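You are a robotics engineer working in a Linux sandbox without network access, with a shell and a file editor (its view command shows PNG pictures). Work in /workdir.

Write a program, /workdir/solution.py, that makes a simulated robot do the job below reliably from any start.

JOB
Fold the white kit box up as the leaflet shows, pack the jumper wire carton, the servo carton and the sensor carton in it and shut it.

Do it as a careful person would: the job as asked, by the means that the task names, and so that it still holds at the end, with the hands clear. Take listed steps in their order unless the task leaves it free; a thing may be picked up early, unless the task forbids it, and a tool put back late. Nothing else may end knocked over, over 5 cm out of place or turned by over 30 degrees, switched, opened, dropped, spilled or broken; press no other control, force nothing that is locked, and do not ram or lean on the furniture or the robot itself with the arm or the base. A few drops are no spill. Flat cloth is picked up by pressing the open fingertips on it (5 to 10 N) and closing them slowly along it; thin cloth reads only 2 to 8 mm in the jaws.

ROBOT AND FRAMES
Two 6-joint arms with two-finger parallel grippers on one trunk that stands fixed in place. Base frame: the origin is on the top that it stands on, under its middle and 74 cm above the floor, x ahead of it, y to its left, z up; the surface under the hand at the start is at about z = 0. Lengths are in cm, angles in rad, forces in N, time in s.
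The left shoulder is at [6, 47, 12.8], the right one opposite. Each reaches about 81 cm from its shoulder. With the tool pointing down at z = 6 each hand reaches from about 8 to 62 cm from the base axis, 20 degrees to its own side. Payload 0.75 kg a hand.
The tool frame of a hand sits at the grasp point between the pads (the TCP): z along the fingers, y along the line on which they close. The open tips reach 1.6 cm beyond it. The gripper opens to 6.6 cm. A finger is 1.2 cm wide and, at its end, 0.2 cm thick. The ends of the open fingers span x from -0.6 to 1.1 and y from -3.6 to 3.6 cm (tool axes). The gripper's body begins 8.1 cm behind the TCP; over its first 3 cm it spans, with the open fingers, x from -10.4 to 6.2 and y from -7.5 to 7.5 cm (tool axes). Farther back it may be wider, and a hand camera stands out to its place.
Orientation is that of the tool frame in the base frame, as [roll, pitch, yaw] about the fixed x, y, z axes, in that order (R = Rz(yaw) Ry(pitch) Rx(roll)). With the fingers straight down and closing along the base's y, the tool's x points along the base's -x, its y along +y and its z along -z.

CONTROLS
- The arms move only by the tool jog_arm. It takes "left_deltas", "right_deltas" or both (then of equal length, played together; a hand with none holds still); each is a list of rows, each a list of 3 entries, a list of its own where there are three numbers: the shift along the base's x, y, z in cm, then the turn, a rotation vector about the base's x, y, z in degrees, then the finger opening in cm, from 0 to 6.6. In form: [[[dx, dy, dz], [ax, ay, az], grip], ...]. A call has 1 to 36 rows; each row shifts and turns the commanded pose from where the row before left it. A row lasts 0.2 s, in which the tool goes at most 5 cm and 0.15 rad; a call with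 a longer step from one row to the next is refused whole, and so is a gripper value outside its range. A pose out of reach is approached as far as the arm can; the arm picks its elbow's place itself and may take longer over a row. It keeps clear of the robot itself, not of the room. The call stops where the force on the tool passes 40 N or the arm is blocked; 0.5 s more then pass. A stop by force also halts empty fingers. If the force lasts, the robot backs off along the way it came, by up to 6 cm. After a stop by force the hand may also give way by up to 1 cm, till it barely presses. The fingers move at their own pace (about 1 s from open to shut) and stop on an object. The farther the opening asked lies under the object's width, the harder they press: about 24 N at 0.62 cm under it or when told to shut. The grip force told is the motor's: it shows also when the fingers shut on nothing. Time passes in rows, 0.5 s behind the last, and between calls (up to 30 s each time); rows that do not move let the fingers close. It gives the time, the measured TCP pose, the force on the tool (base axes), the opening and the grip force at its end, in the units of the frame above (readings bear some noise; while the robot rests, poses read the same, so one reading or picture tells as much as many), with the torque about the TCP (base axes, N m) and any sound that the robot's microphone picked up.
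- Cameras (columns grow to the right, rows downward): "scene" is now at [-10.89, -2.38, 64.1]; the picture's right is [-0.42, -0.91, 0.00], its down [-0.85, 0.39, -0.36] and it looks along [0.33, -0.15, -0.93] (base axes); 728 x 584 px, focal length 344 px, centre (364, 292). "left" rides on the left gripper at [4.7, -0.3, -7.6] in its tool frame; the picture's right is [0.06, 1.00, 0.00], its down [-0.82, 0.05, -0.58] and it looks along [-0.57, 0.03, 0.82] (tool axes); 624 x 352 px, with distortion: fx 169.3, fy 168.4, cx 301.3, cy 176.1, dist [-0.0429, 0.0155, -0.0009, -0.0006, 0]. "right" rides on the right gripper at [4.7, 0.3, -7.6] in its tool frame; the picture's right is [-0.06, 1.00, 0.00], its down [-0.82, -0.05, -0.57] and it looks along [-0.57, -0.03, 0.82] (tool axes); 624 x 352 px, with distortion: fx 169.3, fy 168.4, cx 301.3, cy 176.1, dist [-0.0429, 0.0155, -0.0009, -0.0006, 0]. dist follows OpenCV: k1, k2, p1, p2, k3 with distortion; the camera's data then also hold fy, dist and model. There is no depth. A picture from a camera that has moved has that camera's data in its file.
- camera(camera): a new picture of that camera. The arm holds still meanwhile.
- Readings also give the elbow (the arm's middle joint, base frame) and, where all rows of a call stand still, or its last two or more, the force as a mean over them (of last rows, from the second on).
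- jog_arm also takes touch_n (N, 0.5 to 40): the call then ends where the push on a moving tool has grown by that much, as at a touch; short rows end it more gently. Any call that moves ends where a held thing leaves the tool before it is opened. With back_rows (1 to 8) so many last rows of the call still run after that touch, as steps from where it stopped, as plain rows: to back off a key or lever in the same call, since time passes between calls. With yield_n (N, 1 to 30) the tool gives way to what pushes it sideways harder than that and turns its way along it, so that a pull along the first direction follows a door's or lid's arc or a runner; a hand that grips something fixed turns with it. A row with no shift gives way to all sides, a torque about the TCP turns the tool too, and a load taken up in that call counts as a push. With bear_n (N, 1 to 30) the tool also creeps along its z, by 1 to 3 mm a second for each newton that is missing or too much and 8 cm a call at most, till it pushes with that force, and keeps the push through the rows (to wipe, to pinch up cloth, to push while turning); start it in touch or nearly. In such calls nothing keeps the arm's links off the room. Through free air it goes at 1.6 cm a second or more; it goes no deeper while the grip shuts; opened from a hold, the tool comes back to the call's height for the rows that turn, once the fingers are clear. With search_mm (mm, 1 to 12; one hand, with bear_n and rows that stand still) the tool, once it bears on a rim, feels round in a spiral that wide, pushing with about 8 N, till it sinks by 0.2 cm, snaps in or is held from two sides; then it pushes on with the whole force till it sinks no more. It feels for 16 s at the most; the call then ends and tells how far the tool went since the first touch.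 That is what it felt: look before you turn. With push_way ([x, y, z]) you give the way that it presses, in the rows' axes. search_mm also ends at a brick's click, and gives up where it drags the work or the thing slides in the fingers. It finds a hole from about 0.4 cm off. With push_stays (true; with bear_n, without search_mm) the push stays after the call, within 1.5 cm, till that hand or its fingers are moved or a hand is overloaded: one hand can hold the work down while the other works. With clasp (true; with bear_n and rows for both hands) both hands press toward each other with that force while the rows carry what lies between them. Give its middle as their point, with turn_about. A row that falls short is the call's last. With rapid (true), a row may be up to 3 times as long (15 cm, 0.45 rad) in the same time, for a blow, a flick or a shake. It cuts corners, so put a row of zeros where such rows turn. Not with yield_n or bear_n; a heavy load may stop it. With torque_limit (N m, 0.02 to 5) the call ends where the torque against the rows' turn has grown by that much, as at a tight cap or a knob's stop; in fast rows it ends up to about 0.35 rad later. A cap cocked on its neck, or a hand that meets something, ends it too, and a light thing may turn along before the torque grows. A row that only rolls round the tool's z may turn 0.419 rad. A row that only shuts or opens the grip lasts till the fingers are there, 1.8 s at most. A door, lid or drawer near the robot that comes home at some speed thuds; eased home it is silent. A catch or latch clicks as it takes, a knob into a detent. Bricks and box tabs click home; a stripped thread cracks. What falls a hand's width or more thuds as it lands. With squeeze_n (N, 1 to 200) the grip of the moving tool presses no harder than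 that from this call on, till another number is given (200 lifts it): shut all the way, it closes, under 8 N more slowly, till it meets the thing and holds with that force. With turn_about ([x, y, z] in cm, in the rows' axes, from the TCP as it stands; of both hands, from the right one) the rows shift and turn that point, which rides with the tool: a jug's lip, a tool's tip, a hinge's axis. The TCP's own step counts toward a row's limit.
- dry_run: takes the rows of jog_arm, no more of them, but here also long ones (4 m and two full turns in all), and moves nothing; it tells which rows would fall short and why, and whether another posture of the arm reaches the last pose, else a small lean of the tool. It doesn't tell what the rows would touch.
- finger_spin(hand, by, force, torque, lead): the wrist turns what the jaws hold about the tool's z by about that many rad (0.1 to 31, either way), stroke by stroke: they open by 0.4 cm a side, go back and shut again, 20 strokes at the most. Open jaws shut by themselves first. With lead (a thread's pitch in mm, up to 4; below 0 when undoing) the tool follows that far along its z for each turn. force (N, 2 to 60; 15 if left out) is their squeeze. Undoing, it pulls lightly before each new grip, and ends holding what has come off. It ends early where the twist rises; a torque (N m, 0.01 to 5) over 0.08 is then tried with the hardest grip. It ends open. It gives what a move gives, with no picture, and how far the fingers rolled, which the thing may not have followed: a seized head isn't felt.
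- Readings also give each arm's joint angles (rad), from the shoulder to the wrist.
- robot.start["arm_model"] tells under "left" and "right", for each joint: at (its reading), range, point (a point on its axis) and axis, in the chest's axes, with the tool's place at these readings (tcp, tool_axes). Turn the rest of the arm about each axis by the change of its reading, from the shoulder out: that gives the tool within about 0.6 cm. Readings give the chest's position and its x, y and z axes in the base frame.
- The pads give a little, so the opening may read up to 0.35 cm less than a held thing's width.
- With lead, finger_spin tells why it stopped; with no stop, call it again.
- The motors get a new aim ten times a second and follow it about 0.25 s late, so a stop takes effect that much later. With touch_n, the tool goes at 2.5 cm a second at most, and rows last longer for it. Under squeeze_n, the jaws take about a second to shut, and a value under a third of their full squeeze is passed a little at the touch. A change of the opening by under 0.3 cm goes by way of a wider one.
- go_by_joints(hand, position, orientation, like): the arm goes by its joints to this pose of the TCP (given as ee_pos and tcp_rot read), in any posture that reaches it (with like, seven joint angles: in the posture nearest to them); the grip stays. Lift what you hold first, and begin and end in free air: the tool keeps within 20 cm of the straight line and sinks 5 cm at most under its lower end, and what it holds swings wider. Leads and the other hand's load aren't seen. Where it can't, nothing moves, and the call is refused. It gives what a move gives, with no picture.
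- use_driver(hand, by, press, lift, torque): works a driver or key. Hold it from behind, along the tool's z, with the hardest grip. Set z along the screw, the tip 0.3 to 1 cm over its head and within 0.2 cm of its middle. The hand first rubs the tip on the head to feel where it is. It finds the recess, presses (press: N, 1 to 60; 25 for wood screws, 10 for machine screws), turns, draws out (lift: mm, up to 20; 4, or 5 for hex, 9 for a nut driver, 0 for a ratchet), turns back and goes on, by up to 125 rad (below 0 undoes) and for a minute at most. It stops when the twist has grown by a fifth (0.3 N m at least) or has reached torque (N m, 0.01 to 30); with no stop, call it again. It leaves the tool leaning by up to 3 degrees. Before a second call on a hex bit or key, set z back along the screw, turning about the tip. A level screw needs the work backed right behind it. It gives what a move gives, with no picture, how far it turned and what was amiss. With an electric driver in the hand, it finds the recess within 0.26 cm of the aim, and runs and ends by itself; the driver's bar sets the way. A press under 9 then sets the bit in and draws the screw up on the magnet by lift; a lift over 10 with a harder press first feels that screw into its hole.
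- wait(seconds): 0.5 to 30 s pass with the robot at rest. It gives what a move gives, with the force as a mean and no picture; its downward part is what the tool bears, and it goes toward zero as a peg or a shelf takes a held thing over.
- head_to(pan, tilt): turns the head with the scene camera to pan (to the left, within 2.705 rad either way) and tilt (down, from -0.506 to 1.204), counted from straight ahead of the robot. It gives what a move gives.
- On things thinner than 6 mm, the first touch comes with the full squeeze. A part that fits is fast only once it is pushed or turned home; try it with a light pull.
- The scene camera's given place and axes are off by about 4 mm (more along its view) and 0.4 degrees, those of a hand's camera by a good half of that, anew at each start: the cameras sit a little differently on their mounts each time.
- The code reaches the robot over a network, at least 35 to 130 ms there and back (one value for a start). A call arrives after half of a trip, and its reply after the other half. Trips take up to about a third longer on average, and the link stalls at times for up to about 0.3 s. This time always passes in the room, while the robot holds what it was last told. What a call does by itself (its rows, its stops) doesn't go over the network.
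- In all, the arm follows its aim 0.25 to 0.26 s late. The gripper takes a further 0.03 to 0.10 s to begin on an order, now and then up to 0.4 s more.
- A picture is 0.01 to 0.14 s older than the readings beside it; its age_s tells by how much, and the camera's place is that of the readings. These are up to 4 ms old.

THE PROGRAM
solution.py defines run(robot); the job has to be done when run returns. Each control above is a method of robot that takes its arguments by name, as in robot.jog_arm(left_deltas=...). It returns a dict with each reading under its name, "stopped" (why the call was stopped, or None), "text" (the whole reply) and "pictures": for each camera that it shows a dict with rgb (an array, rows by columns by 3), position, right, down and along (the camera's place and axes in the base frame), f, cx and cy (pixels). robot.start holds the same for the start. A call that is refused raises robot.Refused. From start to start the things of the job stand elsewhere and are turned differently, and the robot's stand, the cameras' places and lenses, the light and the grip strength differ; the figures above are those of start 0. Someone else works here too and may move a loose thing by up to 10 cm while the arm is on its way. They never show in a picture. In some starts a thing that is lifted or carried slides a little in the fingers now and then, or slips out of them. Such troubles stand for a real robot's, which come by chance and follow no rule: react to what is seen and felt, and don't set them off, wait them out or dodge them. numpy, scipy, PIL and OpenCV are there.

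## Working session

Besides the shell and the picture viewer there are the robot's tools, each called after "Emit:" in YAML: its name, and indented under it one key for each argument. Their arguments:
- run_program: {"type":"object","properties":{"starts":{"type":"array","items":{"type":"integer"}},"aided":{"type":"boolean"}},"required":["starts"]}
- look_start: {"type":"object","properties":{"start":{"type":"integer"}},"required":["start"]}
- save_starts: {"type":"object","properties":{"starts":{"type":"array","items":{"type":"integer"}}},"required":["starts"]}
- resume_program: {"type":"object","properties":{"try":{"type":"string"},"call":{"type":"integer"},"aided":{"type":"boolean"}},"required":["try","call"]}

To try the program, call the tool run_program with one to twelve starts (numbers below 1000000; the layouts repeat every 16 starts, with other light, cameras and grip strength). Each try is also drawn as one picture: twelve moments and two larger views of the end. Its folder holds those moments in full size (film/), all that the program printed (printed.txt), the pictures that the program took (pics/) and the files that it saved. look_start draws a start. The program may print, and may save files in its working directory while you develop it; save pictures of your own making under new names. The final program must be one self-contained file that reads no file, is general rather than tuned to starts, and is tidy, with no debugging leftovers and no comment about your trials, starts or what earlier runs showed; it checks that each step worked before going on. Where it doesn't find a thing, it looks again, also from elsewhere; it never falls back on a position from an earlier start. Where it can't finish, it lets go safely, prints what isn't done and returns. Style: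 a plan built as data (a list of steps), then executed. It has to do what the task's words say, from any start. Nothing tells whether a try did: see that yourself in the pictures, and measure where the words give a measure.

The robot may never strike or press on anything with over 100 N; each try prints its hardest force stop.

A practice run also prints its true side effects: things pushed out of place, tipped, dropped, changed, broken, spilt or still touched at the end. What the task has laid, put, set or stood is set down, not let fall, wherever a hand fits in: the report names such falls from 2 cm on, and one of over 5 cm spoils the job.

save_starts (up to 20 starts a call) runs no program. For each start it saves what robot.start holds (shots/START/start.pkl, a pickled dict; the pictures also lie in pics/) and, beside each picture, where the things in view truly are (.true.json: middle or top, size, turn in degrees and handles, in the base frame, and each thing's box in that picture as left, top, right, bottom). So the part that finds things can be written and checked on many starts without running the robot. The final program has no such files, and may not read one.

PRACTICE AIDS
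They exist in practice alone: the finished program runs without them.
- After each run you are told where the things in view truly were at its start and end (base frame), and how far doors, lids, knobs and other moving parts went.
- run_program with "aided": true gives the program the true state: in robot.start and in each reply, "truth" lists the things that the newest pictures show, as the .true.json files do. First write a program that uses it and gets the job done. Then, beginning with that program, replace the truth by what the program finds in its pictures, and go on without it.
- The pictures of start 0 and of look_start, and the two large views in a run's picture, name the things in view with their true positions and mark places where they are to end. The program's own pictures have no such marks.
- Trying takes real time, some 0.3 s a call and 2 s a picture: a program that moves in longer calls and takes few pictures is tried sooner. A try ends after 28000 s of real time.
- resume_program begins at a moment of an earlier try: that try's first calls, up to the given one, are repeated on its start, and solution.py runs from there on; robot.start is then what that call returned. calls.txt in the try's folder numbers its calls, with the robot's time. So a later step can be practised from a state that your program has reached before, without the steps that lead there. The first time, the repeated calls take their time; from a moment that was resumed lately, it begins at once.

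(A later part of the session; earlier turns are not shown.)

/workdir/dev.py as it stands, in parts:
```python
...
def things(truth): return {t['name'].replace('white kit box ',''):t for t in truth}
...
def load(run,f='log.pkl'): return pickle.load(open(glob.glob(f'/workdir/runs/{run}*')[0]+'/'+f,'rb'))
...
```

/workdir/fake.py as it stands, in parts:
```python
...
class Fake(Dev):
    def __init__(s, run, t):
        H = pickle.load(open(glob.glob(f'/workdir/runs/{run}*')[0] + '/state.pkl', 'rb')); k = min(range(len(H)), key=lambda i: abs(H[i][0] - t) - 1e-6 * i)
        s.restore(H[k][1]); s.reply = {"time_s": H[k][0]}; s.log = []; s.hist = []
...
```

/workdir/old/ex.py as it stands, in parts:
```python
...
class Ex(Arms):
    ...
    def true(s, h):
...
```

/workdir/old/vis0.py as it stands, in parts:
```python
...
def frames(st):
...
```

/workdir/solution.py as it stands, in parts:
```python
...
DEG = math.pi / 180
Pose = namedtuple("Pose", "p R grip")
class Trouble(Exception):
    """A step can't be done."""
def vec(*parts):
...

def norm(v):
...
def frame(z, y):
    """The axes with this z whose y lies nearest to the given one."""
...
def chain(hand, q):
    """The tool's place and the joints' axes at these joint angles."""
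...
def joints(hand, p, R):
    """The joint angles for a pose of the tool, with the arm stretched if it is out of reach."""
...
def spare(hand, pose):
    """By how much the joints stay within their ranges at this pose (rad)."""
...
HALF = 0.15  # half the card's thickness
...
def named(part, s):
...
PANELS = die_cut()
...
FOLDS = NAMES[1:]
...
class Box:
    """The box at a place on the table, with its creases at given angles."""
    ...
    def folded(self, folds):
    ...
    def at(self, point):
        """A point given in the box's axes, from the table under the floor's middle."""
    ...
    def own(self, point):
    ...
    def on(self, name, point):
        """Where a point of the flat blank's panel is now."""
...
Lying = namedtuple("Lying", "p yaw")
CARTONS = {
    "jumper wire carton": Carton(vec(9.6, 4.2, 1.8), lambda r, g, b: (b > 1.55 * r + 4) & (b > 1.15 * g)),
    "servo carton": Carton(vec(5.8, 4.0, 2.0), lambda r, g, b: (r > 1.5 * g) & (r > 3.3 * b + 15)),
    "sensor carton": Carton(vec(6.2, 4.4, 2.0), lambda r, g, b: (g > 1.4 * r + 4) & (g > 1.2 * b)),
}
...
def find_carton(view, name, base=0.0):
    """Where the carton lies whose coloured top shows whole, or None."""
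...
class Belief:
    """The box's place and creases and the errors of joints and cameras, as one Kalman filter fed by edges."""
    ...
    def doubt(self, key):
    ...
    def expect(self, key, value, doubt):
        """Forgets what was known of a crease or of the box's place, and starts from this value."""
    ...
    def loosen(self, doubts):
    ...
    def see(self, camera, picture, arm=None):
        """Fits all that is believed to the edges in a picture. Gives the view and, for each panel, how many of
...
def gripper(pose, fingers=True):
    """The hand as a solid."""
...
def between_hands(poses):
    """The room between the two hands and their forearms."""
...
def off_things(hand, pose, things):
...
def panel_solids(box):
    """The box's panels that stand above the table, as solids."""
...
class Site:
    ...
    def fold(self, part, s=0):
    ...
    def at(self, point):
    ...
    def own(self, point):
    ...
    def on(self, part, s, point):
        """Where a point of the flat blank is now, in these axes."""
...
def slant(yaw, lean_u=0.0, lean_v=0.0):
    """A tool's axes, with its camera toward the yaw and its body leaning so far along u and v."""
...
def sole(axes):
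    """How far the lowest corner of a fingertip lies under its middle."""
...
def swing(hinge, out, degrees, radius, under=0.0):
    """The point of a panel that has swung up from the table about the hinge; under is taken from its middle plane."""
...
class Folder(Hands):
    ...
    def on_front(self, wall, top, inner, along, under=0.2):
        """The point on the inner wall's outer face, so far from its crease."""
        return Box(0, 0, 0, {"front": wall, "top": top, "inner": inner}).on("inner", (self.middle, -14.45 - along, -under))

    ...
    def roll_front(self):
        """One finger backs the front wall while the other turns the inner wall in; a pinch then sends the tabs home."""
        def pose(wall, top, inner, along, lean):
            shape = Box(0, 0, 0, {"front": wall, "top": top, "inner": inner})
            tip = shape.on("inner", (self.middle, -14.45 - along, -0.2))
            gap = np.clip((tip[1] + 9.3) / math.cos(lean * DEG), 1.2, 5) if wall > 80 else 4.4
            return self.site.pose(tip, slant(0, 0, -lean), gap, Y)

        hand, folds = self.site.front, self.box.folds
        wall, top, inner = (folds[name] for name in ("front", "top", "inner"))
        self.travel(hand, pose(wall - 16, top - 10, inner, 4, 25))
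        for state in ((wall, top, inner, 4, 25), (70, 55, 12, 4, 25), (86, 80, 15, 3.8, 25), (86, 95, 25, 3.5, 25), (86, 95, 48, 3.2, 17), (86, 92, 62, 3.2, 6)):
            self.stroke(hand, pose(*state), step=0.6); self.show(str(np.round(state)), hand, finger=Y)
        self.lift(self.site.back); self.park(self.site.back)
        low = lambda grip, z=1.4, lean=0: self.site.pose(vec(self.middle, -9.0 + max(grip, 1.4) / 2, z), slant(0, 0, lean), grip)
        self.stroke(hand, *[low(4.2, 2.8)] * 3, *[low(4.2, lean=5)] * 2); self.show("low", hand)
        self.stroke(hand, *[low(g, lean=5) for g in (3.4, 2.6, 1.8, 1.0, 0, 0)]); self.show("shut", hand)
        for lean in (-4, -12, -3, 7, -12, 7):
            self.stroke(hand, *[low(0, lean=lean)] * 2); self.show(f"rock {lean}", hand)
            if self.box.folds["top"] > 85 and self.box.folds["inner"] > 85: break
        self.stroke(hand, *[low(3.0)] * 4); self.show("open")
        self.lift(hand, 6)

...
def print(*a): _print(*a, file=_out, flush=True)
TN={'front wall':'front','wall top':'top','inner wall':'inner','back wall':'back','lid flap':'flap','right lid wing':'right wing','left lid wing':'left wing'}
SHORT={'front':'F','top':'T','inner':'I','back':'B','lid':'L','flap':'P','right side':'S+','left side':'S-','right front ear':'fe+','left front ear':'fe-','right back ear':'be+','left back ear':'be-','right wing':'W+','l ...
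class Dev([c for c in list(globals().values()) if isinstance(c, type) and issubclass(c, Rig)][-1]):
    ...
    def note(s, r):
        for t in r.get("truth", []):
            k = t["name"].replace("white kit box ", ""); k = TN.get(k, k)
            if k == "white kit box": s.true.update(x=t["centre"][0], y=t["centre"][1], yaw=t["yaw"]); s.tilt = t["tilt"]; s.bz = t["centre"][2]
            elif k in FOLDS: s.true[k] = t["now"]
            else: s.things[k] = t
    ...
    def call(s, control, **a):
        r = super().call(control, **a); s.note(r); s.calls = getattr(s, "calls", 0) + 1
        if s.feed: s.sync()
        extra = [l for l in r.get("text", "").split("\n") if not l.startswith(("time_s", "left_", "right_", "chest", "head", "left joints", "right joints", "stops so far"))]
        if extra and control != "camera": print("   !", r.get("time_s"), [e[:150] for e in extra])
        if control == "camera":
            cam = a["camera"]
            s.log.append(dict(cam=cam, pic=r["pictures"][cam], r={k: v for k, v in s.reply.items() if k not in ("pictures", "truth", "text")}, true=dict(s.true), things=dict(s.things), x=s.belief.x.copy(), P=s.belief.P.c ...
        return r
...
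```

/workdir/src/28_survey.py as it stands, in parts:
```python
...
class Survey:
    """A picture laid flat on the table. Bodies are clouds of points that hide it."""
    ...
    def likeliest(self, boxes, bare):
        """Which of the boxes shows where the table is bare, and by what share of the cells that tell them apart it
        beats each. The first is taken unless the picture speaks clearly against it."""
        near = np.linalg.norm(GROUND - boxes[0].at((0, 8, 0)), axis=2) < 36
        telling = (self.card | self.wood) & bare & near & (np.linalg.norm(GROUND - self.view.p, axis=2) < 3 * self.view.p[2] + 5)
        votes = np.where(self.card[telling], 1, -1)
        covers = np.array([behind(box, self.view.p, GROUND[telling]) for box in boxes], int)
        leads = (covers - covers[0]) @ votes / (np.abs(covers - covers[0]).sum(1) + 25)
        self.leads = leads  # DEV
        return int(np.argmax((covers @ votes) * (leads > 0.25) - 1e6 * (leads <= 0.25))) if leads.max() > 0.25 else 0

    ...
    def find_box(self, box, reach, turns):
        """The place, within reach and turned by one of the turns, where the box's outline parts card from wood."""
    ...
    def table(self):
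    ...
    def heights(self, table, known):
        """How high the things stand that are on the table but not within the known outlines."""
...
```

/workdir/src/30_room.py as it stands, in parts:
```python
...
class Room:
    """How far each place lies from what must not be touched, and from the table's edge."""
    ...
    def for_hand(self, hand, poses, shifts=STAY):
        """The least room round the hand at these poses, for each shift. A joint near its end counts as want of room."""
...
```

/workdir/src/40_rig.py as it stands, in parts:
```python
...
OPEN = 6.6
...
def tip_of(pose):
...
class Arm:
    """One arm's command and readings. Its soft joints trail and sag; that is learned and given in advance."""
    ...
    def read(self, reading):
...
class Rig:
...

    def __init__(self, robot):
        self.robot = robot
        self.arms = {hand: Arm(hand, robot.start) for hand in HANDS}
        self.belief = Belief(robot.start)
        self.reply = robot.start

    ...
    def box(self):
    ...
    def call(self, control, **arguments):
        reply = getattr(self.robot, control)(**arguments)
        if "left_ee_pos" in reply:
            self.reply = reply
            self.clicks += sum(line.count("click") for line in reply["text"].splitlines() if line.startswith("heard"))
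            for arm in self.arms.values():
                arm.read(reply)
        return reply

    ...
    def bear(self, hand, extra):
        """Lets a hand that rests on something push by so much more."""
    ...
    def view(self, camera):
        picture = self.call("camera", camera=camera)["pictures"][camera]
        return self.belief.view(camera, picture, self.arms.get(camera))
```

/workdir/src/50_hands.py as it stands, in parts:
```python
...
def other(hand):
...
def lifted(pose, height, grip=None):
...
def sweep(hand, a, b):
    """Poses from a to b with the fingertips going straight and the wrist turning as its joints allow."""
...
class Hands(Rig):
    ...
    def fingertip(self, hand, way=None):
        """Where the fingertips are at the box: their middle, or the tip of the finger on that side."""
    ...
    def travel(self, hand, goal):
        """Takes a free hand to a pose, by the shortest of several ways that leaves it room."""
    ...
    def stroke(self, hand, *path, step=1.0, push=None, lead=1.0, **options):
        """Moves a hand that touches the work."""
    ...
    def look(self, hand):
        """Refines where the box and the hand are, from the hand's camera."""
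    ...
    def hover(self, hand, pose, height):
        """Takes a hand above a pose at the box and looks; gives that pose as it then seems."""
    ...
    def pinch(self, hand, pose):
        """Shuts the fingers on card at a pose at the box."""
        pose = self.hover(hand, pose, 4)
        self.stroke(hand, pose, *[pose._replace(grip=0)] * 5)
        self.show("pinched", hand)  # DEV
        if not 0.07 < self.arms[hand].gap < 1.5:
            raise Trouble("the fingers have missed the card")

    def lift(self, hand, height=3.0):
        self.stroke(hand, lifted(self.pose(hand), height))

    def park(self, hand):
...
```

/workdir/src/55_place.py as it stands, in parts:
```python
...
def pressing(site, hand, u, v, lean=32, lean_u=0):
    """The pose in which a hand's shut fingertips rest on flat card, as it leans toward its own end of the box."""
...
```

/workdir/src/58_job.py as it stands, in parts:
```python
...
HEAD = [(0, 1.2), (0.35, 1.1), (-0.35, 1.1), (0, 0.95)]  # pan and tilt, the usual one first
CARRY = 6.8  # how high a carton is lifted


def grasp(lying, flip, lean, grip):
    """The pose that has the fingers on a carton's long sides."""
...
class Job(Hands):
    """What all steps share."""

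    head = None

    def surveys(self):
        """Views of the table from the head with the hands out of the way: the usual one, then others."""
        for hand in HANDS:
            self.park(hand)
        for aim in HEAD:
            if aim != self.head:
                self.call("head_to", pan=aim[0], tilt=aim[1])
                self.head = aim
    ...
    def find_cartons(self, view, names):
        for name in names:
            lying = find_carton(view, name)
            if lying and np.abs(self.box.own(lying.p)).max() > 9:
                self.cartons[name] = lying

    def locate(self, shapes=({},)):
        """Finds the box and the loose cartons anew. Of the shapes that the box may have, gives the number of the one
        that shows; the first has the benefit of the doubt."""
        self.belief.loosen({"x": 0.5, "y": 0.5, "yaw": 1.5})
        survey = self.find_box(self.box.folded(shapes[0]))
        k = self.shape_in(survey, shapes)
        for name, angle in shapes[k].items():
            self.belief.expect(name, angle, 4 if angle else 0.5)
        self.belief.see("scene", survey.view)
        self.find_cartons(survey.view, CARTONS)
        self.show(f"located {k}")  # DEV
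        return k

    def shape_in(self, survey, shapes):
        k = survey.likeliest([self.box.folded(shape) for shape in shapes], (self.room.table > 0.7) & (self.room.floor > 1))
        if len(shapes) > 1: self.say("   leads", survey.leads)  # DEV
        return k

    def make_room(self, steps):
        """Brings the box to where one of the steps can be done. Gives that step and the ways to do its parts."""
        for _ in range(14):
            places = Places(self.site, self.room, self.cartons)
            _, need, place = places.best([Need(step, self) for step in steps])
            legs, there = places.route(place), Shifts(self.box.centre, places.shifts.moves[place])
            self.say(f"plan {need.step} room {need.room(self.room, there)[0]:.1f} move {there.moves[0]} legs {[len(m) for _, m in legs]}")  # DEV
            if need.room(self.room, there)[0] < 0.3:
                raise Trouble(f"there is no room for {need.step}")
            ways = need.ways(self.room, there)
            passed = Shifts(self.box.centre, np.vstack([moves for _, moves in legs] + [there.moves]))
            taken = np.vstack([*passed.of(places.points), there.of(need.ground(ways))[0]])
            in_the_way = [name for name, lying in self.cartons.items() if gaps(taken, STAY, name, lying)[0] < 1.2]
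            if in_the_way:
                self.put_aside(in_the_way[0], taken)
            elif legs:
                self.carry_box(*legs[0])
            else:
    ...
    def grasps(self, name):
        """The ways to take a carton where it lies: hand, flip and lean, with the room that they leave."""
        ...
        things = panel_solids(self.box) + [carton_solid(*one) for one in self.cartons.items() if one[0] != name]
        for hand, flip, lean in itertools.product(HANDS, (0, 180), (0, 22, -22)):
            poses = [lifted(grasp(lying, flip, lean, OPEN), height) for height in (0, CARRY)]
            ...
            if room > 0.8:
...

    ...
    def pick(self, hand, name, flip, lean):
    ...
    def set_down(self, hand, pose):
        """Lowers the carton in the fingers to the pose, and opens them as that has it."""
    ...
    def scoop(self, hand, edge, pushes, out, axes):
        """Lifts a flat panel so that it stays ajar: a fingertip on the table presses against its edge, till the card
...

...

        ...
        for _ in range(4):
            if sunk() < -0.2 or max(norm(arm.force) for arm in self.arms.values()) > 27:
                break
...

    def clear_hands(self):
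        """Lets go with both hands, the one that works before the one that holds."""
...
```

```bash
cd /workdir; cp -r src bak/src_1950; cat > src/60_steps.py <<'EOF'

# ---------------------------------------------------------------- folding the walls

class Step:
    """A step tells the ways to do each of its parts, the shapes that the box passes on the way, and those in which it
    may be left. It is judged by what the box then looks like."""

    def shapes(self, site):
        return []

    def outcomes(self, site):
        return []


def with_holders(site, ways, holders):
    """Each way of a working hand, joined with those poses of the other hand that hold the card and leave it room."""
    joined, panels = [], panel_solids(site.box)
    holders = [(hand, [pose], 2.7 + off_things(hand, pose, panels)) for hand, pose in holders]
    for way in ways:
        (worker, work), = way.poses.items()
        for k, (hand, held, free) in enumerate(holder for holder in holders if holder[0] != worker):
            room = min(between_hands({worker: pose, hand: held[0]}) for pose in work)
            joined.append(Way(**{**vars(way), "poses": {worker: work, hand: held}, "hand": worker, "held": held[0],
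                                 "worth": min(way.worth - 0.05 * k, room + 1, free)}))
    return joined


class Bend(Step):
    """A panel is lifted off the table and bent over so far that it springs back to where it should rest."""

    LIFT = [2, 5, 10, 17, 25, 33, 41, 49]

    def __init__(self, part, s, crease, width, top, seconds, rest):
        self.part, self.s, self.crease, self.width = part, s, crease, width
        self.top, self.seconds, self.rest = top, seconds, rest
        self.out = s * X if s else Y

    def __str__(self):
        return "the " + {1: "far ", -1: "near ", 0: ""}[self.s] + self.part

    def done(self, job):
        return job.site.fold(self.part, self.s) > self.rest - 20

    def shapes(self, site):
        return [{site.name(self.part, self.s): angle} for angle in (12, 45, 90)]

    def outcomes(self, site):
        return [{site.name(self.part, self.s): angle} for angle in (0, 40)]

    def axes(self, way, lean):
        along = way.along * (lean - 7)
        return slant(way.yaw, self.s * lean, along) if self.s else slant(way.yaw, 0, lean)

    def pose(self, site, way, degrees, beyond):
        """The pose that has the outer fingertip under the panel."""
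        point = swing(way.hinge, self.out, degrees, self.width + beyond, 0.1)
        return site.pose(point, self.axes(way, way.lean), 3.0, self.out)

    def parts(self, job):
        site, ways = job.site, []
        for hand, offset, lean, flip in itertools.product((site.back, site.front), (0, 4), (26, 16), (0, 180)):
            end = site.end(hand)
            if self.s:
                v = (22.5 if self.part == "wing" else 0) + offset * end
                way = Way({}, hinge=vec(self.crease * self.s, v, HALF), yaw=90 * end + flip, along=0.6 * end, lean=lean)
                holders = [(other(hand), pressing(site, other(hand), (3.5 - self.crease) * self.s, v, tilt, -10 * self.s))
                           for tilt in (32, 44)]
            elif end > 0:
                way = Way({}, hinge=vec(offset, self.crease, HALF), yaw=180 + flip, along=0, lean=lean)
                holders = [(site.front, pressing(site, site.front, offset, 18.5, tilt)) for tilt in (32, 44)]
            else:
                continue
            edges = [swing(way.hinge, self.out, angle, self.width + 0.6) for angle in (0, self.LIFT[-1])]
            work = [site.pose(edge, self.axes(way, 7), OPEN, self.out) for edge in edges]
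            work += [self.pose(site, way, *at) for at in ((40, 1.5), (4, 1), (80, -0.9), (self.top, -0.9))]
            way.poses, way.worth = {hand: work}, AMPLE - offset / 40 - (26 - lean) / 30 - flip / 900
            ways += with_holders(site, [way], holders)
        return [ways]

    def do(self, job, way):
        def pose(degrees, beyond=-0.9):
            return self.pose(job.site, way, degrees, beyond)

        hand, name, along = way.hand, job.site.name(self.part, self.s), np.cross(Z, self.out)
        job.press(other(hand), way.held)
        way.hinge = way.hinge + along * ((job.fingertip(other(hand)) - way.hinge) @ along)
        edge = [swing(way.hinge, self.out, angle, self.width) for angle in [0] + self.LIFT]
        pushes = np.array([(0.07 * angle - 8) * swing(0, self.out, angle / 2, 1) for angle in self.LIFT])
        for _ in range(6):
            start = max(4, job.box.folds[name] - 12)
            if start < 10:
                job.scoop(hand, edge, pushes, self.out, self.axes(way, 7))
                job.stroke(hand, pose(40, 1.5), pose(20, 1.2), step=1.5)
            else:
                job.travel(hand, pose(start, 2))
            job.stroke(hand, pose(start, 1), *map(pose, np.arange(start, 76, 8)), pose(76))
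            if job.recognise(hand, [{name: 0}, {name: 76}]):
                break
            job.lift(hand)
        else:
            raise Trouble("its edge can't be caught")
        job.stroke(hand, *map(pose, np.linspace(84, self.top, 10)))
        for _ in range(4):
            tip = job.fingertip(hand, self.out) - way.hinge
            self.reached = math.degrees(math.atan2(tip[2], tip @ self.out))  # DEV
            job.show(f"over {self.reached:.1f}", hand, finger=self.out)  # DEV
            if math.degrees(math.atan2(tip[2], tip @ self.out)) > self.top - 3 or job.strain() > 31:
                break
            job.bear(hand, 3.5 * job.site.R @ swing(0, self.out, self.top + 90, 1))
        job.call("wait", seconds=self.seconds)
        job.assume({name: self.rest})
        job.assume({ear: -40 for ear in FOLDS if PANELS[ear].parent == name}, 10)
        back = 0.45 * self.top
        job.stroke(hand, *map(pose, np.linspace(self.top - 10, back, 6)), pose(back, 1.5), step=2)
        job.park(hand)
        job.lift(other(hand), 6)


class Ear(Step):
    """An ear is pinched and turned about its crease."""

    TOP, SECONDS = 150, 20

    def __init__(self, s, end):
        self.s, self.end, self.part = s, end, "back ear" if end > 0 else "front ear"

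    def __str__(self):
        return "the " + ("far " if self.s > 0 else "near ") + self.part

    def done(self, job):
        return job.site.fold(self.part, self.s) > 70

    def outcomes(self, site):
        return [{site.name(self.part, self.s): angle} for angle in (-35, 10)]

    def pose(self, site, way, degrees, grip):
        ear = named(self.part, self.s)
        shape = Box(0, 0, 0, {named("side", self.s): 89, ear: degrees})
        axes = shape.frames[ear][0] @ frame(-self.s * X, -self.s * self.end * way.flip * Z)
        return site.pose(shape.on(ear, (12.1 * self.s, 12.4 * self.end, 0)), axes, grip)

    def parts(self, job):
        site, ways = job.site, []
        for hand, flip in itertools.product(HANDS, (1, -1)):
            way = Way({}, AMPLE - 0.1 * (flip < 0) - 0.2 * (site.end(hand) != self.end), flip=flip)
            angles = np.linspace(site.fold(self.part, self.s), self.TOP, 7)
            way.poses = {hand: [self.pose(site, way, angle, 2.6) for angle in angles]}
            ways.append(way)
        spots = {site.front: [(-3 * self.s, -11.2, 32), (-3 * self.s, -17, 32), (-5 * self.s, -17, 44)],
                 site.back: [(-3 * self.s, 11.2, 20), (-3 * self.s, 18, 20), (-5 * self.s, 24, 32)]}
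        return [with_holders(site, ways, [(hand, pressing(site, hand, *spot)) for hand in HANDS for spot in spots[hand]])]

    def do(self, job, way):
        def pose(degrees, grip=0):
            return self.pose(job.site, way, degrees, grip)

        hand, name = way.hand, job.site.name(self.part, self.s)
        job.press(other(hand), way.held)
        job.belief.loosen({name: 5})
        job.hover(hand, pose(job.box.folds[name], 3.4), 4)
        start = job.box.folds[name]
        job.pinch(hand, pose(start, 3.4))
        job.assume({name: 10}, 15)
        job.stroke(hand, *map(pose, np.linspace(start + 10, self.TOP, 18)), step=1.2)
        job.call("wait", seconds=self.SECONDS)
        job.show("top", hand)  # DEV
        if not job.has_card(hand):
            raise Trouble("it has slipped out")
        job.assume({name: 90, job.site.name("side", self.s): 90}, 2)
        job.stroke(hand, *map(pose, np.linspace(self.TOP - 10, 90, 6)), *[pose(90, 2.6)] * 3, lifted(pose(90, 2.6), 4), step=1.2)
        job.park(hand)
        job.lift(other(hand), 6)


def front(wall, top, inner):
    return {"front": wall, "top": top, "inner": inner}


def on_inner_wall(u, folds, along, under=0.2):
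    """The point on the inner wall's outer face, so far from its crease."""
    return Box(0, 0, 0, front(*folds)).on("inner", (u, -14.45 - along, -under))


def front_ways(site, stops):
    """The ways to work at the front, through stops of place, lean and opening, with the floor held down."""
    ways = [Way({site.front: [site.pose(vec(0, v, z), slant(yaw, 0, lean), grip, -Y) for v, z, lean, grip in stops]},
                AMPLE - yaw / 900, yaw=yaw) for yaw in (0, 180)]
    return with_holders(site, ways, [(site.back, pressing(site, site.back, 0, 5, lean)) for lean in (22, 33)])


class RaiseFront(Step):
    """The front wall is raised by the inner wall's edge, so that the crease under the top strip gives way first."""

    LIFT = [(0, 0, 0), (0, 1, 1), (0, 2.5, 2.5), (0, 5, 5), (1, 9, 9), (4, 13, 13), (9, 20, 14), (15, 32, 14), (22, 48, 14),
            (28, 62, 14)]
    PUSHES = [8, 8, 8, 7, 5, 4, 4, 4, 4]
    OVER = [(0, 5, 2), (8, 14, 4), (20, 22, 8), (41, 34, 12), (60, 48, 14), (76, 62, 14), (86, 72, 14)]

    def __str__(self):
        return "the front wall"

    def done(self, job):
        return job.box.folds["front"] > 25

    def shapes(self, site):
        return [front(28, 62, 14), front(4, 13, 13)]

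    def outcomes(self, site):
        return [front(0, 0, 0), front(39, 31, 0)]

    def parts(self, job):
        return [front_ways(job.site, [(-20, 0.1, -7, OPEN), (-17, 9.5, -24, 3), (-20.6, 0.7, -24, 3), (-6, 7.5, -24, 3)])]

    def do(self, job, way):
        def pose(point):
            return job.site.pose(point, slant(way.yaw, 0, -24), 3, -Y)

        hand = way.hand
        job.press(other(hand), way.held)
        u = job.fingertip(other(hand))[0]
        over = [on_inner_wall(u, folds, 3.8) for folds in self.OVER]
        for _ in range(6):
            job.scoop(hand, [on_inner_wall(u, folds, 4.95, 0) for folds in self.LIFT], np.outer(self.PUSHES, Y), -Y,
                      slant(way.yaw, 0, -7))
            job.stroke(hand, *[pose(vec(u, v, z)) for v, z in ((-17, 9.5), (-20.5, 5.5), (-20.6, 0.7))], step=2)
            job.show("ajar")  # DEV
            job.stroke(hand, *map(pose, over))
            if job.recognise(hand, [front(0, 0, 0), front(89, 66, 10)]):
                break
            job.lift(hand)
        else:
            raise Trouble("its edge can't be caught")
        job.call("wait", seconds=2)
        job.assume(front(39, 31, 0))
        job.stroke(hand, *map(pose, over[:1:-1]), step=1.5)
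        job.lift(hand, 4)
        job.park(hand)
        job.lift(other(hand), 6)


class RollFront(Step):
    """One finger backs the front wall while the other turns the inner wall in over the ears. Both walls are then
    pinched low down and rocked till the tabs click into the floor."""

    # The three creases, then how far from its crease the inner wall is pushed, and the tool's lean.
    ROLL = [(70, 55, 12, 4, 25), (86, 80, 15, 3.8, 25), (86, 95, 25, 3.5, 25), (86, 95, 48, 3.2, 17), (86, 92, 62, 3.2, 6)]
    ROCK = [-4, 7, -6, 10, -8, 12, -10, 12, -12, 12]

    def __str__(self):
        return "the inner wall"

    def done(self, job):
        return job.box.folds["inner"] > 80

    def outcomes(self, site):
        return [front(39, 31, 0), front(52, 56, 32)]

    def parts(self, job):
        return [front_ways(job.site, [(-18.5, 3.5, -25, 4.4), (-9, 5, -25, 4.8), (-11, 2, 5, 4.2), (-9, 1.4, -12, 1), (-9, 1.4, 12, 1)])]

    def do(self, job, way):
        def roll(wall, top, inner, along, lean):
            tip = on_inner_wall(u, (wall, top, inner), along)
            gap = np.clip((tip[1] + 9.3) / math.cos(lean * DEG), 1.2, 5) if wall > 80 else 4.4
            return job.site.pose(tip, slant(way.yaw, 0, -lean), gap, Y)

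        def low(grip, lean, z=1.4):
            return job.site.pose(vec(u, -9.0 + max(grip, 1.4) / 2, z), slant(way.yaw, 0, lean), grip)

        hand, clicks = way.hand, job.clicks
        job.press(other(hand), way.held)
        u, (wall, top, inner) = job.fingertip(other(hand))[0], (job.box.folds[name] for name in front(0, 0, 0))
        job.travel(hand, roll(wall - 16, top - 10, inner, 4, 25))
        job.look(hand)
        job.assume(front(52, 56, 32), 10)
        for stop in [(wall, top, inner, 4, 25)] + self.ROLL:
            job.stroke(hand, roll(*stop), step=0.6)
            job.show(str(np.round(stop)), hand, finger=Y)  # DEV
        job.stroke(hand, *[low(4.2, 0, 2.8)] * 3, *[low(4.2, 5)] * 2)
        job.stroke(hand, *[low(grip, 5) for grip in (3.4, 2.6, 1.8, 1.0, 0, 0)])
        job.show("shut", hand)  # DEV
        for lean in self.ROCK:
            if job.clicks > clicks:
                job.assume(front(90, 85, 95), 2)
                break
            job.stroke(hand, *[low(0, lean)] * 2)
            job.show(f"rock {lean}", hand)  # DEV
        job.stroke(hand, *[low(3, 0)] * 4, low(3, 0, 7.5))
        job.park(hand)
        job.lift(other(hand), 6)
EOF
cat > src/70_pack.py <<'EOF'


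# ---------------------------------------------------------------- packing and shutting

class Pack(Step):
    """A carton is laid on the box's floor, lengthwise from front to back."""

    def __init__(self, name, u, v):
        self.name, self.place = name, vec(u, v, 2 * HALF)

    def __str__(self):
        return "the " + self.name

    def done(self, job):
        return self.name in job.packed

    def pose(self, site, end, lean):
        return grasp(Lying(site.at(self.place), site.box.yaw + 90), end, lean, CARTONS[self.name].size[1] + 1)

    def parts(self, job):
        job.seek(self.name)
        poses = {(hand, end, lean): [lifted(self.pose(job.site, end, lean), height) for height in (0, CARRY)]
                 for hand in HANDS for end in (0, 180) for lean in LEANS}
        ways = [Way({hand: poses[hand, end, lean]}, room, hand=hand, flip=flip, end=end, lean=lean)
                for hand, flip, lean, room in job.grasps(self.name) for end in (0, 180)]
        if not ways:
            raise Trouble("no hand can take it")
        return [ways]

    def do(self, job, way):
        job.pick(way.hand, self.name, way.flip, way.lean)
        job.hover(way.hand, self.pose(job.site, way.end, way.lean)._replace(grip=0), CARRY)
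        job.set_down(way.hand, self.pose(job.site, way.end, way.lean))
        job.find_cartons(job.view(way.hand), [self.name])


def lid(back, top):
    return {"back": back, "lid": top}


class Lid(Step):
    """One hand holds the box down by its front while the other lifts the lid by its flap and pushes it over. The first
    then cups lid and flap, tucks them in and presses the lid down, while the other backs the box."""

    PUSH = [(32, 2.2), (28.3, 2), (23.5, 7), (17.5, 11), (13, 13), (9, 14), (5.8, 13.6), (7.3, 8.8), (5, 8.5), (2.5, 9), (1, 9.7)]
    ROUND = [(3, 12), (12, 9), (11.5, 3.8), (9.1, 3.8)]
    TUCK = [(65, 80), (67, 100), (69, 116), (74, 116)]  # the lid's angle and the flap's
    DOWN = [(76, -42), (78, -25), (80, -8), (85, 5), (90, 8)]  # the lid's angle and the tool's lean

    def __str__(self):
        return "the lid"

    def done(self, job):
        return job.box.folds["back"] + job.box.folds["lid"] > 172

    def shapes(self, site):
        return [lid(*angles) for angles in ((15, 0), (35, 0), (55, 0), (70, 10), (90, 15), (90, 40), (90, 65))]

    def outcomes(self, site):
        return [lid(0, 0), lid(16, 0), lid(37, 40), lid(80, 75)]

    def hold(self, site):
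        axes = slant(90, 0, -42)
        return site.pose(vec(0, -7.5, 5.4 + sole(axes)), axes, 5)

    def pinch(self, site, way, back, grip):
        flap = site.fold("flap")
        shape = Box(0, 0, 0, {"back": back, "flap": flap})
        return site.pose(shape.on("flap", (0, 32.5, 0)), slant(way.yaw, 0, 90 - flap - back), grip)

    def poke(self, site, v, z):
        return site.pose(vec(0, v, z), slant(-90, 0, 45))

    def cup(self, site, way, top, flap, clear=0.0):
        shape = Box(0, 0, 0, {"back": 89, "lid": top, "flap": flap})
        upper, lower = shape.on("lid", (0, 27.4, -0.35 - clear)), shape.on("flap", (0, 32.7, -0.2 - clear))
        across = upper - lower
        return site.pose((upper + lower) / 2, slant(way.yaw, 0, -math.degrees(math.atan2(across[2], across[1]))), norm(across))

    def press(self, site, way, top, lean):
        return site.pose(Box(0, 0, 0, lid(89, top)).on("lid", (0, 27.4, -0.35)), slant(way.yaw, 0, lean), 3.4, Y)

    def parts(self, job):
        site, lifts, tucks = job.site, *([Way({}, AMPLE - 0.4 * k, yaw=yaw) for k, yaw in enumerate((180, 0))] for _ in range(2))
        pokes = [self.poke(site, *at) for at in (self.PUSH[0], self.PUSH[3], self.PUSH[-1], self.ROUND[-1])]
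        for lift, tuck in zip(lifts, tucks):
            lift.poses = {site.back: [self.pinch(site, lift, back, 3) for back in (0, 18, 36, 54)] + pokes}
            tuck.poses = {site.front: [self.hold(site), self.cup(site, tuck, 60, 62), self.cup(site, tuck, *self.TUCK[-1]),
                                       self.press(site, tuck, *self.DOWN[-1])]}
        return [lifts, tucks]

    def do(self, job, lift, tuck):
        job.press(job.site.front, self.hold(job.site))
        job.show("held", job.site.front)  # DEV
        if job.box.folds["back"] < 9:
            self.set_ajar(job, lift)
        self.shut(job, tuck)

    def set_ajar(self, job, way):
        def pose(back, grip=0):
            return self.pinch(job.site, way, back, grip)

        hand = job.site.back
        job.pinch(hand, pose(0, 3))
        job.stroke(hand, *map(pose, np.linspace(4, 54, 12)), step=1.5)
        job.call("wait", seconds=5)
        job.show("back", *HANDS)  # DEV
        job.assume(lid(16, 0))
        free = pose(20, 3)
        job.stroke(hand, *map(pose, (45, 36, 27, 20)), *[free] * 3, free._replace(p=free.p - 4 * free.R[:, 2]), step=1.5)

    def shut(self, job, way):
        pusher, tucker = job.site.back, job.site.front
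        job.hover(pusher, self.poke(job.site, *self.PUSH[0]), 3)
        job.stroke(pusher, *[self.poke(job.site, *at) for at in self.PUSH], step=0.8)
        job.show("pushed", *HANDS)  # DEV
        job.assume(lid(90, 58), 2)
        held = job.pose(tucker)
        job.stroke(tucker, *[held._replace(p=held.p + job.site.R @ (0, v, z)) for v, z in ((-1, 1.2), (-7, 3), (-8, 12))], step=2)
        job.belief.loosen({"x": 0.3, "y": 0.6, "yaw": 1, "flap": 3})
        job.stroke(tucker, *sweep(tucker, job.pose(tucker), lifted(self.cup(job.site, way, 60, 62, 0.5), 3)), step=3)
        job.look(tucker)
        job.stroke(tucker, self.cup(job.site, way, 60, 62, 0.5), self.cup(job.site, way, 64, 64))
        job.show("cupped", tucker)  # DEV
        job.assume(lid(37, 40), 8)
        job.stroke(pusher, *[self.poke(job.site, *at) for at in self.ROUND], step=1.5)
        for angles in self.TUCK:
            job.stroke(tucker, self.cup(job.site, way, *angles), step=0.5)
            job.show(str(angles), *HANDS)  # DEV
        for angles in self.DOWN:
            job.stroke(tucker, self.press(job.site, way, *angles), step=0.6)
            job.show(str(angles), tucker)  # DEV
        job.bear(tucker, -5 * Z)
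        job.call("wait", seconds=10)
        job.assume({**lid(88, 92), "flap": 88}, 3)
        job.lift(tucker, 8)
        job.stroke(pusher, self.poke(job.site, 13, 5))
EOF
cat > src/90_main.py <<'EOF'


# ---------------------------------------------------------------- the plan

# The groups are done in this order, the steps within a group in any.
PLAN = [
    [Bend("side", s, crease=9.15, width=5.11, top=152, seconds=30, rest=94) for s in (1, -1)],
    [Ear(s, end) for end in (1, -1) for s in (1, -1)],
    [RaiseFront()],
    [RollFront()],
    [Pack("jumper wire carton", -3.3, 1.2)],
    [Pack("servo carton", 3.2, 4.2)],
    [Pack("sensor carton", 3.2, -3.0)],
    [Bend("wing", s, crease=8.7, width=4.05, top=160, seconds=25, rest=100) for s in (1, -1)],
    [Bend("flap", 0, crease=30.04, width=4.22, top=122, seconds=0.5, rest=63)],
    [Lid()],
]
SPARE_TRIES = 4  # for each group


def undone(job, steps):
    return [step for step in steps if not step.done(job)]


def attempt(job, steps):
    """Tries one of the steps, and looks at what has come of it."""
    step = Step()
    try:
        step, ways = job.make_room(steps)
        job.say(f"== {step}", [{k: v for k, v in vars(way).items() if k not in ("poses", "held")} for way in ways])  # DEV
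        step.do(job, *ways)
    except Trouble as trouble:
        print(f"Trouble with {' or '.join(map(str, steps))}: {trouble}.")
        job.show("trouble", *HANDS)  # DEV
        job.clear_hands()
    job.locate(step.outcomes(job.site))


def run(robot):
    job = Job(robot)
    try:
        job.begin()
        for group in PLAN:
            for _ in range(len(group) + SPARE_TRIES):
                if undone(job, group):
                    attempt(job, undone(job, group))
            if undone(job, group):
                break
    except Trouble as trouble:
        print(f"Giving up: {trouble}.")
        job.clear_hands()
    left = undone(job, itertools.chain(*PLAN))
    print("Not done: " + ", ".join(map(str, left)) + "." if left else "The box is folded, packed and shut.")
EOF
python3 - <<'EOF'
import re
def sub(f,a,b):
    s=open(f).read(); assert s.count(a)==1,(f,a,s.count(a)); open(f,'w').write(s.replace(a,b))
J='/workdir/src/58_job.py'
sub(J,'''CARRY = 6.8  # how high a carton is lifted
''','''CARRY = 6.8  # how high a carton is lifted
LEANS = (0, 22, -22)  # of a hand that takes a carton
''')
sub(J,'''    head = None
''','''    def __init__(self, robot):
        super().__init__(robot)
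        self.head, self.packed = None, {}
''')
sub(J,'''            lying = find_carton(view, name)
            if lying and np.abs(self.box.own(lying.p)).max() > 9:
                self.cartons[name] = lying

    def locate(self, shapes=({},)):
        """Finds the box and the loose cartons anew. Of the shapes that the box may have, gives the number of the one
        that shows; the first has the benefit of the doubt."""
        self.belief.loosen({"x": 0.5, "y": 0.5, "yaw": 1.5})
        survey = self.find_box(self.box.folded(shapes[0]))
        k = self.shape_in(survey, shapes)
        for name, angle in shapes[k].items():
            self.belief.expect(name, angle, 4 if angle else 0.5)
        self.belief.see("scene", survey.view)
        self.find_cartons(survey.view, CARTONS)
        self.show(f"located {k}")  # DEV
        return k

    def shape_in(self, survey, shapes):
        k = survey.likeliest([self.box.folded(shape) for shape in shapes], (self.room.table > 0.7) & (self.room.floor > 1))
        if len(shapes) > 1: self.say("   leads", survey.leads)  # DEV
        return k
''','''            lying = find_carton(view, name)
            if lying:
                inside = np.abs(self.box.own(lying.p)).max() < 8
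                (self.packed if inside else self.cartons)[name] = lying
                (self.cartons if inside else self.packed).pop(name, None)

    def seek(self, name):
        """Looks about for a carton whose place isn't known."""
        views = (survey.view for survey in self.surveys())
        while name not in self.cartons:
            view = next(views, None)
            if not view:
                raise Trouble(f"the {name} can't be found")
            self.find_cartons(view, [name])

    def locate(self, shapes=()):
        """Finds the box and the cartons anew. The box may have taken one of the shapes."""
        self.belief.loosen({"x": 0.5, "y": 0.5, "yaw": 1.5})
        survey = self.find_box(self.box)
        self.choose_shape(survey, [{}, *shapes])
        self.sighted(self.belief.see("scene", survey.view))  # DEV
        self.belief.see("scene", survey.view)  # REAL
        self.find_cartons(survey.view, CARTONS)
        self.show("located")  # DEV

    def recognise(self, hand, shapes):
        return self.choose_shape(Survey(self.view(hand)), shapes)

    def choose_shape(self, survey, shapes):
        """Takes the box to have the shape that shows, and gives its number. The first has the benefit of the doubt."""
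        k = survey.likeliest([self.box.folded(shape) for shape in shapes], (self.room.table > 0.7) & (self.room.floor > 1))
        if len(shapes) > 1: self.show(f"shape {k} {survey.leads[1:]}")  # DEV
        self.assume(shapes[k])
        return k

    def assume(self, shape, doubt=4):
        for name, angle in shape.items():
            self.belief.expect(name, angle, doubt if angle else 1)
''')
sub(J,'(0, 180), (0, 22, -22))','(0, 180), LEANS)')
sub(J,'max(norm(arm.force) for arm in self.arms.values()) > 27','self.strain() > 27')
H='/workdir/src/50_hands.py'
sub(H,'''        if not 0.07 < self.arms[hand].gap < 1.5:
            raise''','''        if not self.has_card(hand):
            raise''')
sub(H,'''    def lift(self''','''    def has_card(self, hand):
        return 0.07 < self.arms[hand].gap < 1.5

    def strain(self):
        return max(norm(arm.force) for arm in self.arms.values())

    def lift(self''')
sub('/workdir/src/28_survey.py','''        """Which of the boxes shows where the table is bare, and by what share of the cells that tell them apart it
        beats each. The first is taken unless the picture speaks clearly against it."""''','''        """Which of the boxes shows against the bare table. The first is taken unless the picture speaks clearly against it."""''')
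sub('/workdir/src/28_survey.py','''        return int(np.argmax((covers @ votes) * (leads > 0.25) - 1e6 * (leads <= 0.25))) if leads.max() > 0.25 else 0''','''        return max(np.flatnonzero(leads > 0.25), key=lambda k: covers[k] @ votes, default=0)''')
R='/workdir/src/40_rig.py'
sub(R,'''        reply = getattr(self.robot, control)(**arguments)
''','''        try:
            reply = getattr(self.robot, control)(**arguments)
        except self.robot.Refused as why:
            raise Trouble(f"{control} was refused ({why})") from None
''')
EOF
cat > src/x_dev.py <<'EOF'

# ================= DEV ONLY
import pickle, copy, os, traceback, time as _time
np.set_printoptions(precision=2, suppress=True, linewidth=200)
_out = open("out.txt", "w")
_print = print
def print(*a): _print(*a, file=_out, flush=True)
TN={'front wall':'front','wall top':'top','inner wall':'inner','back wall':'back','lid flap':'flap','right lid wing':'right wing','left lid wing':'left wing'}
SHORT={'front':'F','top':'T','inner':'I','back':'B','lid':'L','flap':'P','right side':'Sr','left side':'Sl','right front ear':'fr','left front ear':'fl','right back ear':'br','left back ear':'bl','right wing':'Wr','left wing':'Wl'}
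_Room = Room.__init__
def _room(s, table, heights): s.given = (table, heights.astype(np.float16)); _Room(s, table, heights)
Room.__init__ = _room
class Job(Job):
    def __init__(s, robot):
        s.robot = robot; s.log = []; s.hist = []; s.true = {}; s.things = {}; s.tilt = 0; s.calls = 0; s.shown = {}; s.fresh = set()
        t = robot.start["time_s"]; s.resumed = t > 1; globals()["A"] = s
        if s.resumed:
            import glob
            H = min((h for f in glob.glob("/workdir/states/*.pkl") for h in pickle.load(open(f, "rb"))),
                    key=lambda h: abs(h[0] - t) * 0.01 + np.abs(h[2] - np.r_[robot.start["left_ee_pos"], robot.start["right_ee_pos"]]).sum() + h[3] * -1e-13)
            s.hist = [H]; print("resumed", H[0], t); s.restore(H[1]); s.reply = robot.start
        else:
            super().__init__(robot)
        s.note(robot.start)
    def begin(s):
        if not s.resumed: super().begin(); s.mark(); s.show("begun")
    def dump(s):
        d = {k: v for k, v in s.__dict__.items() if k not in ("robot", "log", "hist", "reply", "arms", "belief", "room", "resumed")}
        d["arms"] = {h: {**a.__dict__, "aim": tuple(a.aim)} for h, a in s.arms.items()}; d["belief"] = s.belief.__dict__
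        def plain(v):
            if isinstance(v, tuple) and hasattr(v, "_fields"): return ("NT", type(v).__name__, [plain(x) for x in v])
            if isinstance(v, dict): return {k: plain(x) for k, x in v.items()}
            if isinstance(v, list): return [plain(x) for x in v]
            return v
        return {**copy.deepcopy(plain(d)), "room": s.room.given}
    def restore(s, d):
        def rich(v):
            if isinstance(v, tuple) and len(v) == 3 and isinstance(v[0], str) and v[0] == "NT": return globals()[v[1]](*[rich(x) for x in v[2]])
            if isinstance(v, dict): return {k: rich(x) for k, x in v.items()}
            if isinstance(v, list): return [rich(x) for x in v]
            return v
        d = rich(copy.deepcopy(d)); s.arms = {}; table, heights = d.pop("room"); s.room = Room(table, heights.astype(float))
        for h, a in d.pop("arms").items():
            s.arms[h] = Arm.__new__(Arm); s.arms[h].__dict__.update(a); s.arms[h].aim = Pose(*a["aim"])
        s.belief = Belief.__new__(Belief); s.belief.__dict__.update(d.pop("belief")); s.__dict__.update(d)
    def mark(s): s.hist.append((s.reply["time_s"], s.dump(), np.r_[s.reply["left_ee_pos"], s.reply["right_ee_pos"]], _time.time()))
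    def locate(s, *a): super().locate(*a); s.mark()
    def note(s, r):
        for t in r.get("truth", []):
            k = t["name"].replace("white kit box ", ""); k = TN.get(k, k)
            if k == "white kit box": s.true.update(x=t["centre"][0], y=t["centre"][1], yaw=t["yaw"]); s.tilt = t["tilt"]
            elif k in FOLDS: s.true[k] = t["now"]
            else: s.things[k] = t
    def call(s, control, **a):
        s.calls += 1; r = super().call(control, **a); s.note(r)
        extra = [l for l in r.get("text", "").split("\n") if l and not l.startswith(("time_s", "left_", "right_", "chest", "head", "left joints", "right joints", "stops so far", "truth"))]
        if extra and control != "camera": print("   !", r.get("time_s"), [e[:110] for e in extra])
        if control == "camera":
            cam = a["camera"]; pic = dict(r["pictures"][cam]); pic["rgb"] = cv2.imencode(".jpg", pic["rgb"], [cv2.IMWRITE_JPEG_QUALITY, 97, cv2.IMWRITE_JPEG_SAMPLING_FACTOR, cv2.IMWRITE_JPEG_SAMPLING_FACTOR_444])[1]
            s.log.append(dict(cam=cam, n=s.calls, pic=pic, r={k: v for k, v in s.reply.items() if k not in ("pictures", "truth", "text")}, true=dict(s.true), things=dict(s.things), x=s.belief.x.copy(), P=s.belief.P.astype(np.float32), mounts=s.belief.mounts))
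        return r
    def say(s, *a): print(*a)
    def errs(s):
        B = s.belief; e = {k: (B.x[B.KEYS.index(k)] - v + 180) % 360 - 180 for k, v in s.true.items()}
        if not e: return "(%.1f,%.1f,%.0f)" % tuple(B.x[:3])
        return "err(%.2f,%.2f,%.1f) " % tuple(e.get(k, 0) for k in ("x", "y", "yaw")) + " ".join(f"{SHORT[k]}{v:+.0f}" for k, v in e.items() if k in FOLDS and abs(v) > 3)
    def sighted(s, S):
        L = s.log[-1]; L.update(x1=s.belief.x.copy(), uv=S.uv.astype(np.float32), good=S.good)
        print(f"   look#{s.calls} {L['cam'][0]} {sum(S.found.values())}/{sum(S.shown.values())} d={(L['x1'] - L['x'])[:3].round(1)}", s.errs())
    def show(s, tag, *hs, finger=None):
        txt = ""; b = s.site; T = s.true; old = s.shown
        for h in hs:
            txt += f" |{h[0]} {s.fingertip(h, finger).round(2)} F={(s.arms[h].force @ b.R).round().astype(int)} g={s.arms[h].gap:.2f}"
        print(f"#{s.calls} {s.reply['time_s']:.0f}s {tag} ({T.get('x')},{T.get('y')},{T.get('yaw')},t{s.tilt})", " ".join(f"{SHORT[k]}={v:.0f}" for k, v in T.items() if k in FOLDS and abs(v - old.get(k, 0)) > 1.5), txt)
        s.shown = {k: (v if abs(v - old.get(k, 0)) > 1.5 else old.get(k, 0)) for k, v in T.items()}
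    def rooms(s, tag, h, poses):
        o = other(h); print("   room", tag, "hands %.1f room %.1f spare %.2f low %.1f" % (min(between_hands({h: p, o: s.pose(o)}) for p in poses), s.room.for_hand(h, poses)[0], min(spare(joints(h, p.p, p.R)) for p in poses), min(gripper(p).points[:, 2].min() for p in poses)), "tip", tip_of(poses[-1]))
_run = run
def run(robot):
    try: _run(robot)
    except Exception: print("\n".join(l for l in traceback.format_exc().split("\n") if "~~" not in l and "^^" not in l)[-900:])
    A.show("END"); print(A.true)
    pickle.dump(A.log, open("log.pkl", "wb")); pickle.dump(A.hist, open("state.pkl", "wb"))
EOF
cat > mk <<'EOF'
#!/bin/bash
# ./mk [eN] = dev build ; ./mk final = clean build
cd /workdir
if [ "$1" = final ]; then cat src/[0-9][0-9]_*.py | grep -v '# DEV$' | sed 's/  # REAL$//' > solution.py
else (cat src/[0-9][0-9]_*.py | grep -v '# REAL$'; cat src/x_dev.py; [ -n "$1" ] && cat exp/$1.py) > solution.py; fi
python3 -m py_compile solution.py
EOF
mkdir -p states; cat fake.py
```

```text
"""offline kinematic run of an experiment from a saved state: python3 fake.py eN run [time]"""
import sys, glob, pickle, os, time
os.chdir('/tmp')
src = "".join(open(f).read() for f in sorted(glob.glob('/workdir/src/[0-9x]*.py'))) + open(f'/workdir/exp/{sys.argv[1]}.py').read()
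exec(compile(src, 'solution', 'exec'))
print = _print
class Fake(Dev):
    def __init__(s, run, t):
        H = pickle.load(open(glob.glob(f'/workdir/runs/{run}*')[0] + '/state.pkl', 'rb')); k = min(range(len(H)), key=lambda i: abs(H[i][0] - t) - 1e-6 * i)
        s.restore(H[k][1]); s.reply = {"time_s": H[k][0]}; s.log = []; s.hist = []
    def call(s, control, **a): return s.reply
    def look(s, cam): pass
    def bear(s, *a): pass
    def tow(s, x, y, yaw):
        Dev.tow(s, x, y, yaw); s.belief.x[:3] = x, y, yaw
    def bend(s, hand, name, *a):
        s.belief.expect(name, 62 if name == "flap" else 95, 1); Dev.bend(s, hand, name, *a)
    def anchor(s, h): s.arms[h].known = True
    def show(s, *a, **k): print("  ", a[0])
    def move(s, paths, step=3.0, push=None, lead=1.0, free=True, **o):
        for h, p in paths.items():
            path = trace(s.pose(h), list(p), step)
            if min(spare(h, q) for q in path) < -0.03: raise Trouble("reach")
            a = s.arms[h]; a.q = joints(h, path[-1].p, path[-1].R) - s.belief.errors(h); a.aim = path[-1]; a.gap = path[-1].grip
if __name__ == "__main__":
    A = Fake(sys.argv[2], float(sys.argv[3]) if len(sys.argv) > 3 else 1e9)
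    t0 = time.time(); experiment(A); print("ok %.1f s" % (time.time() - t0))
```

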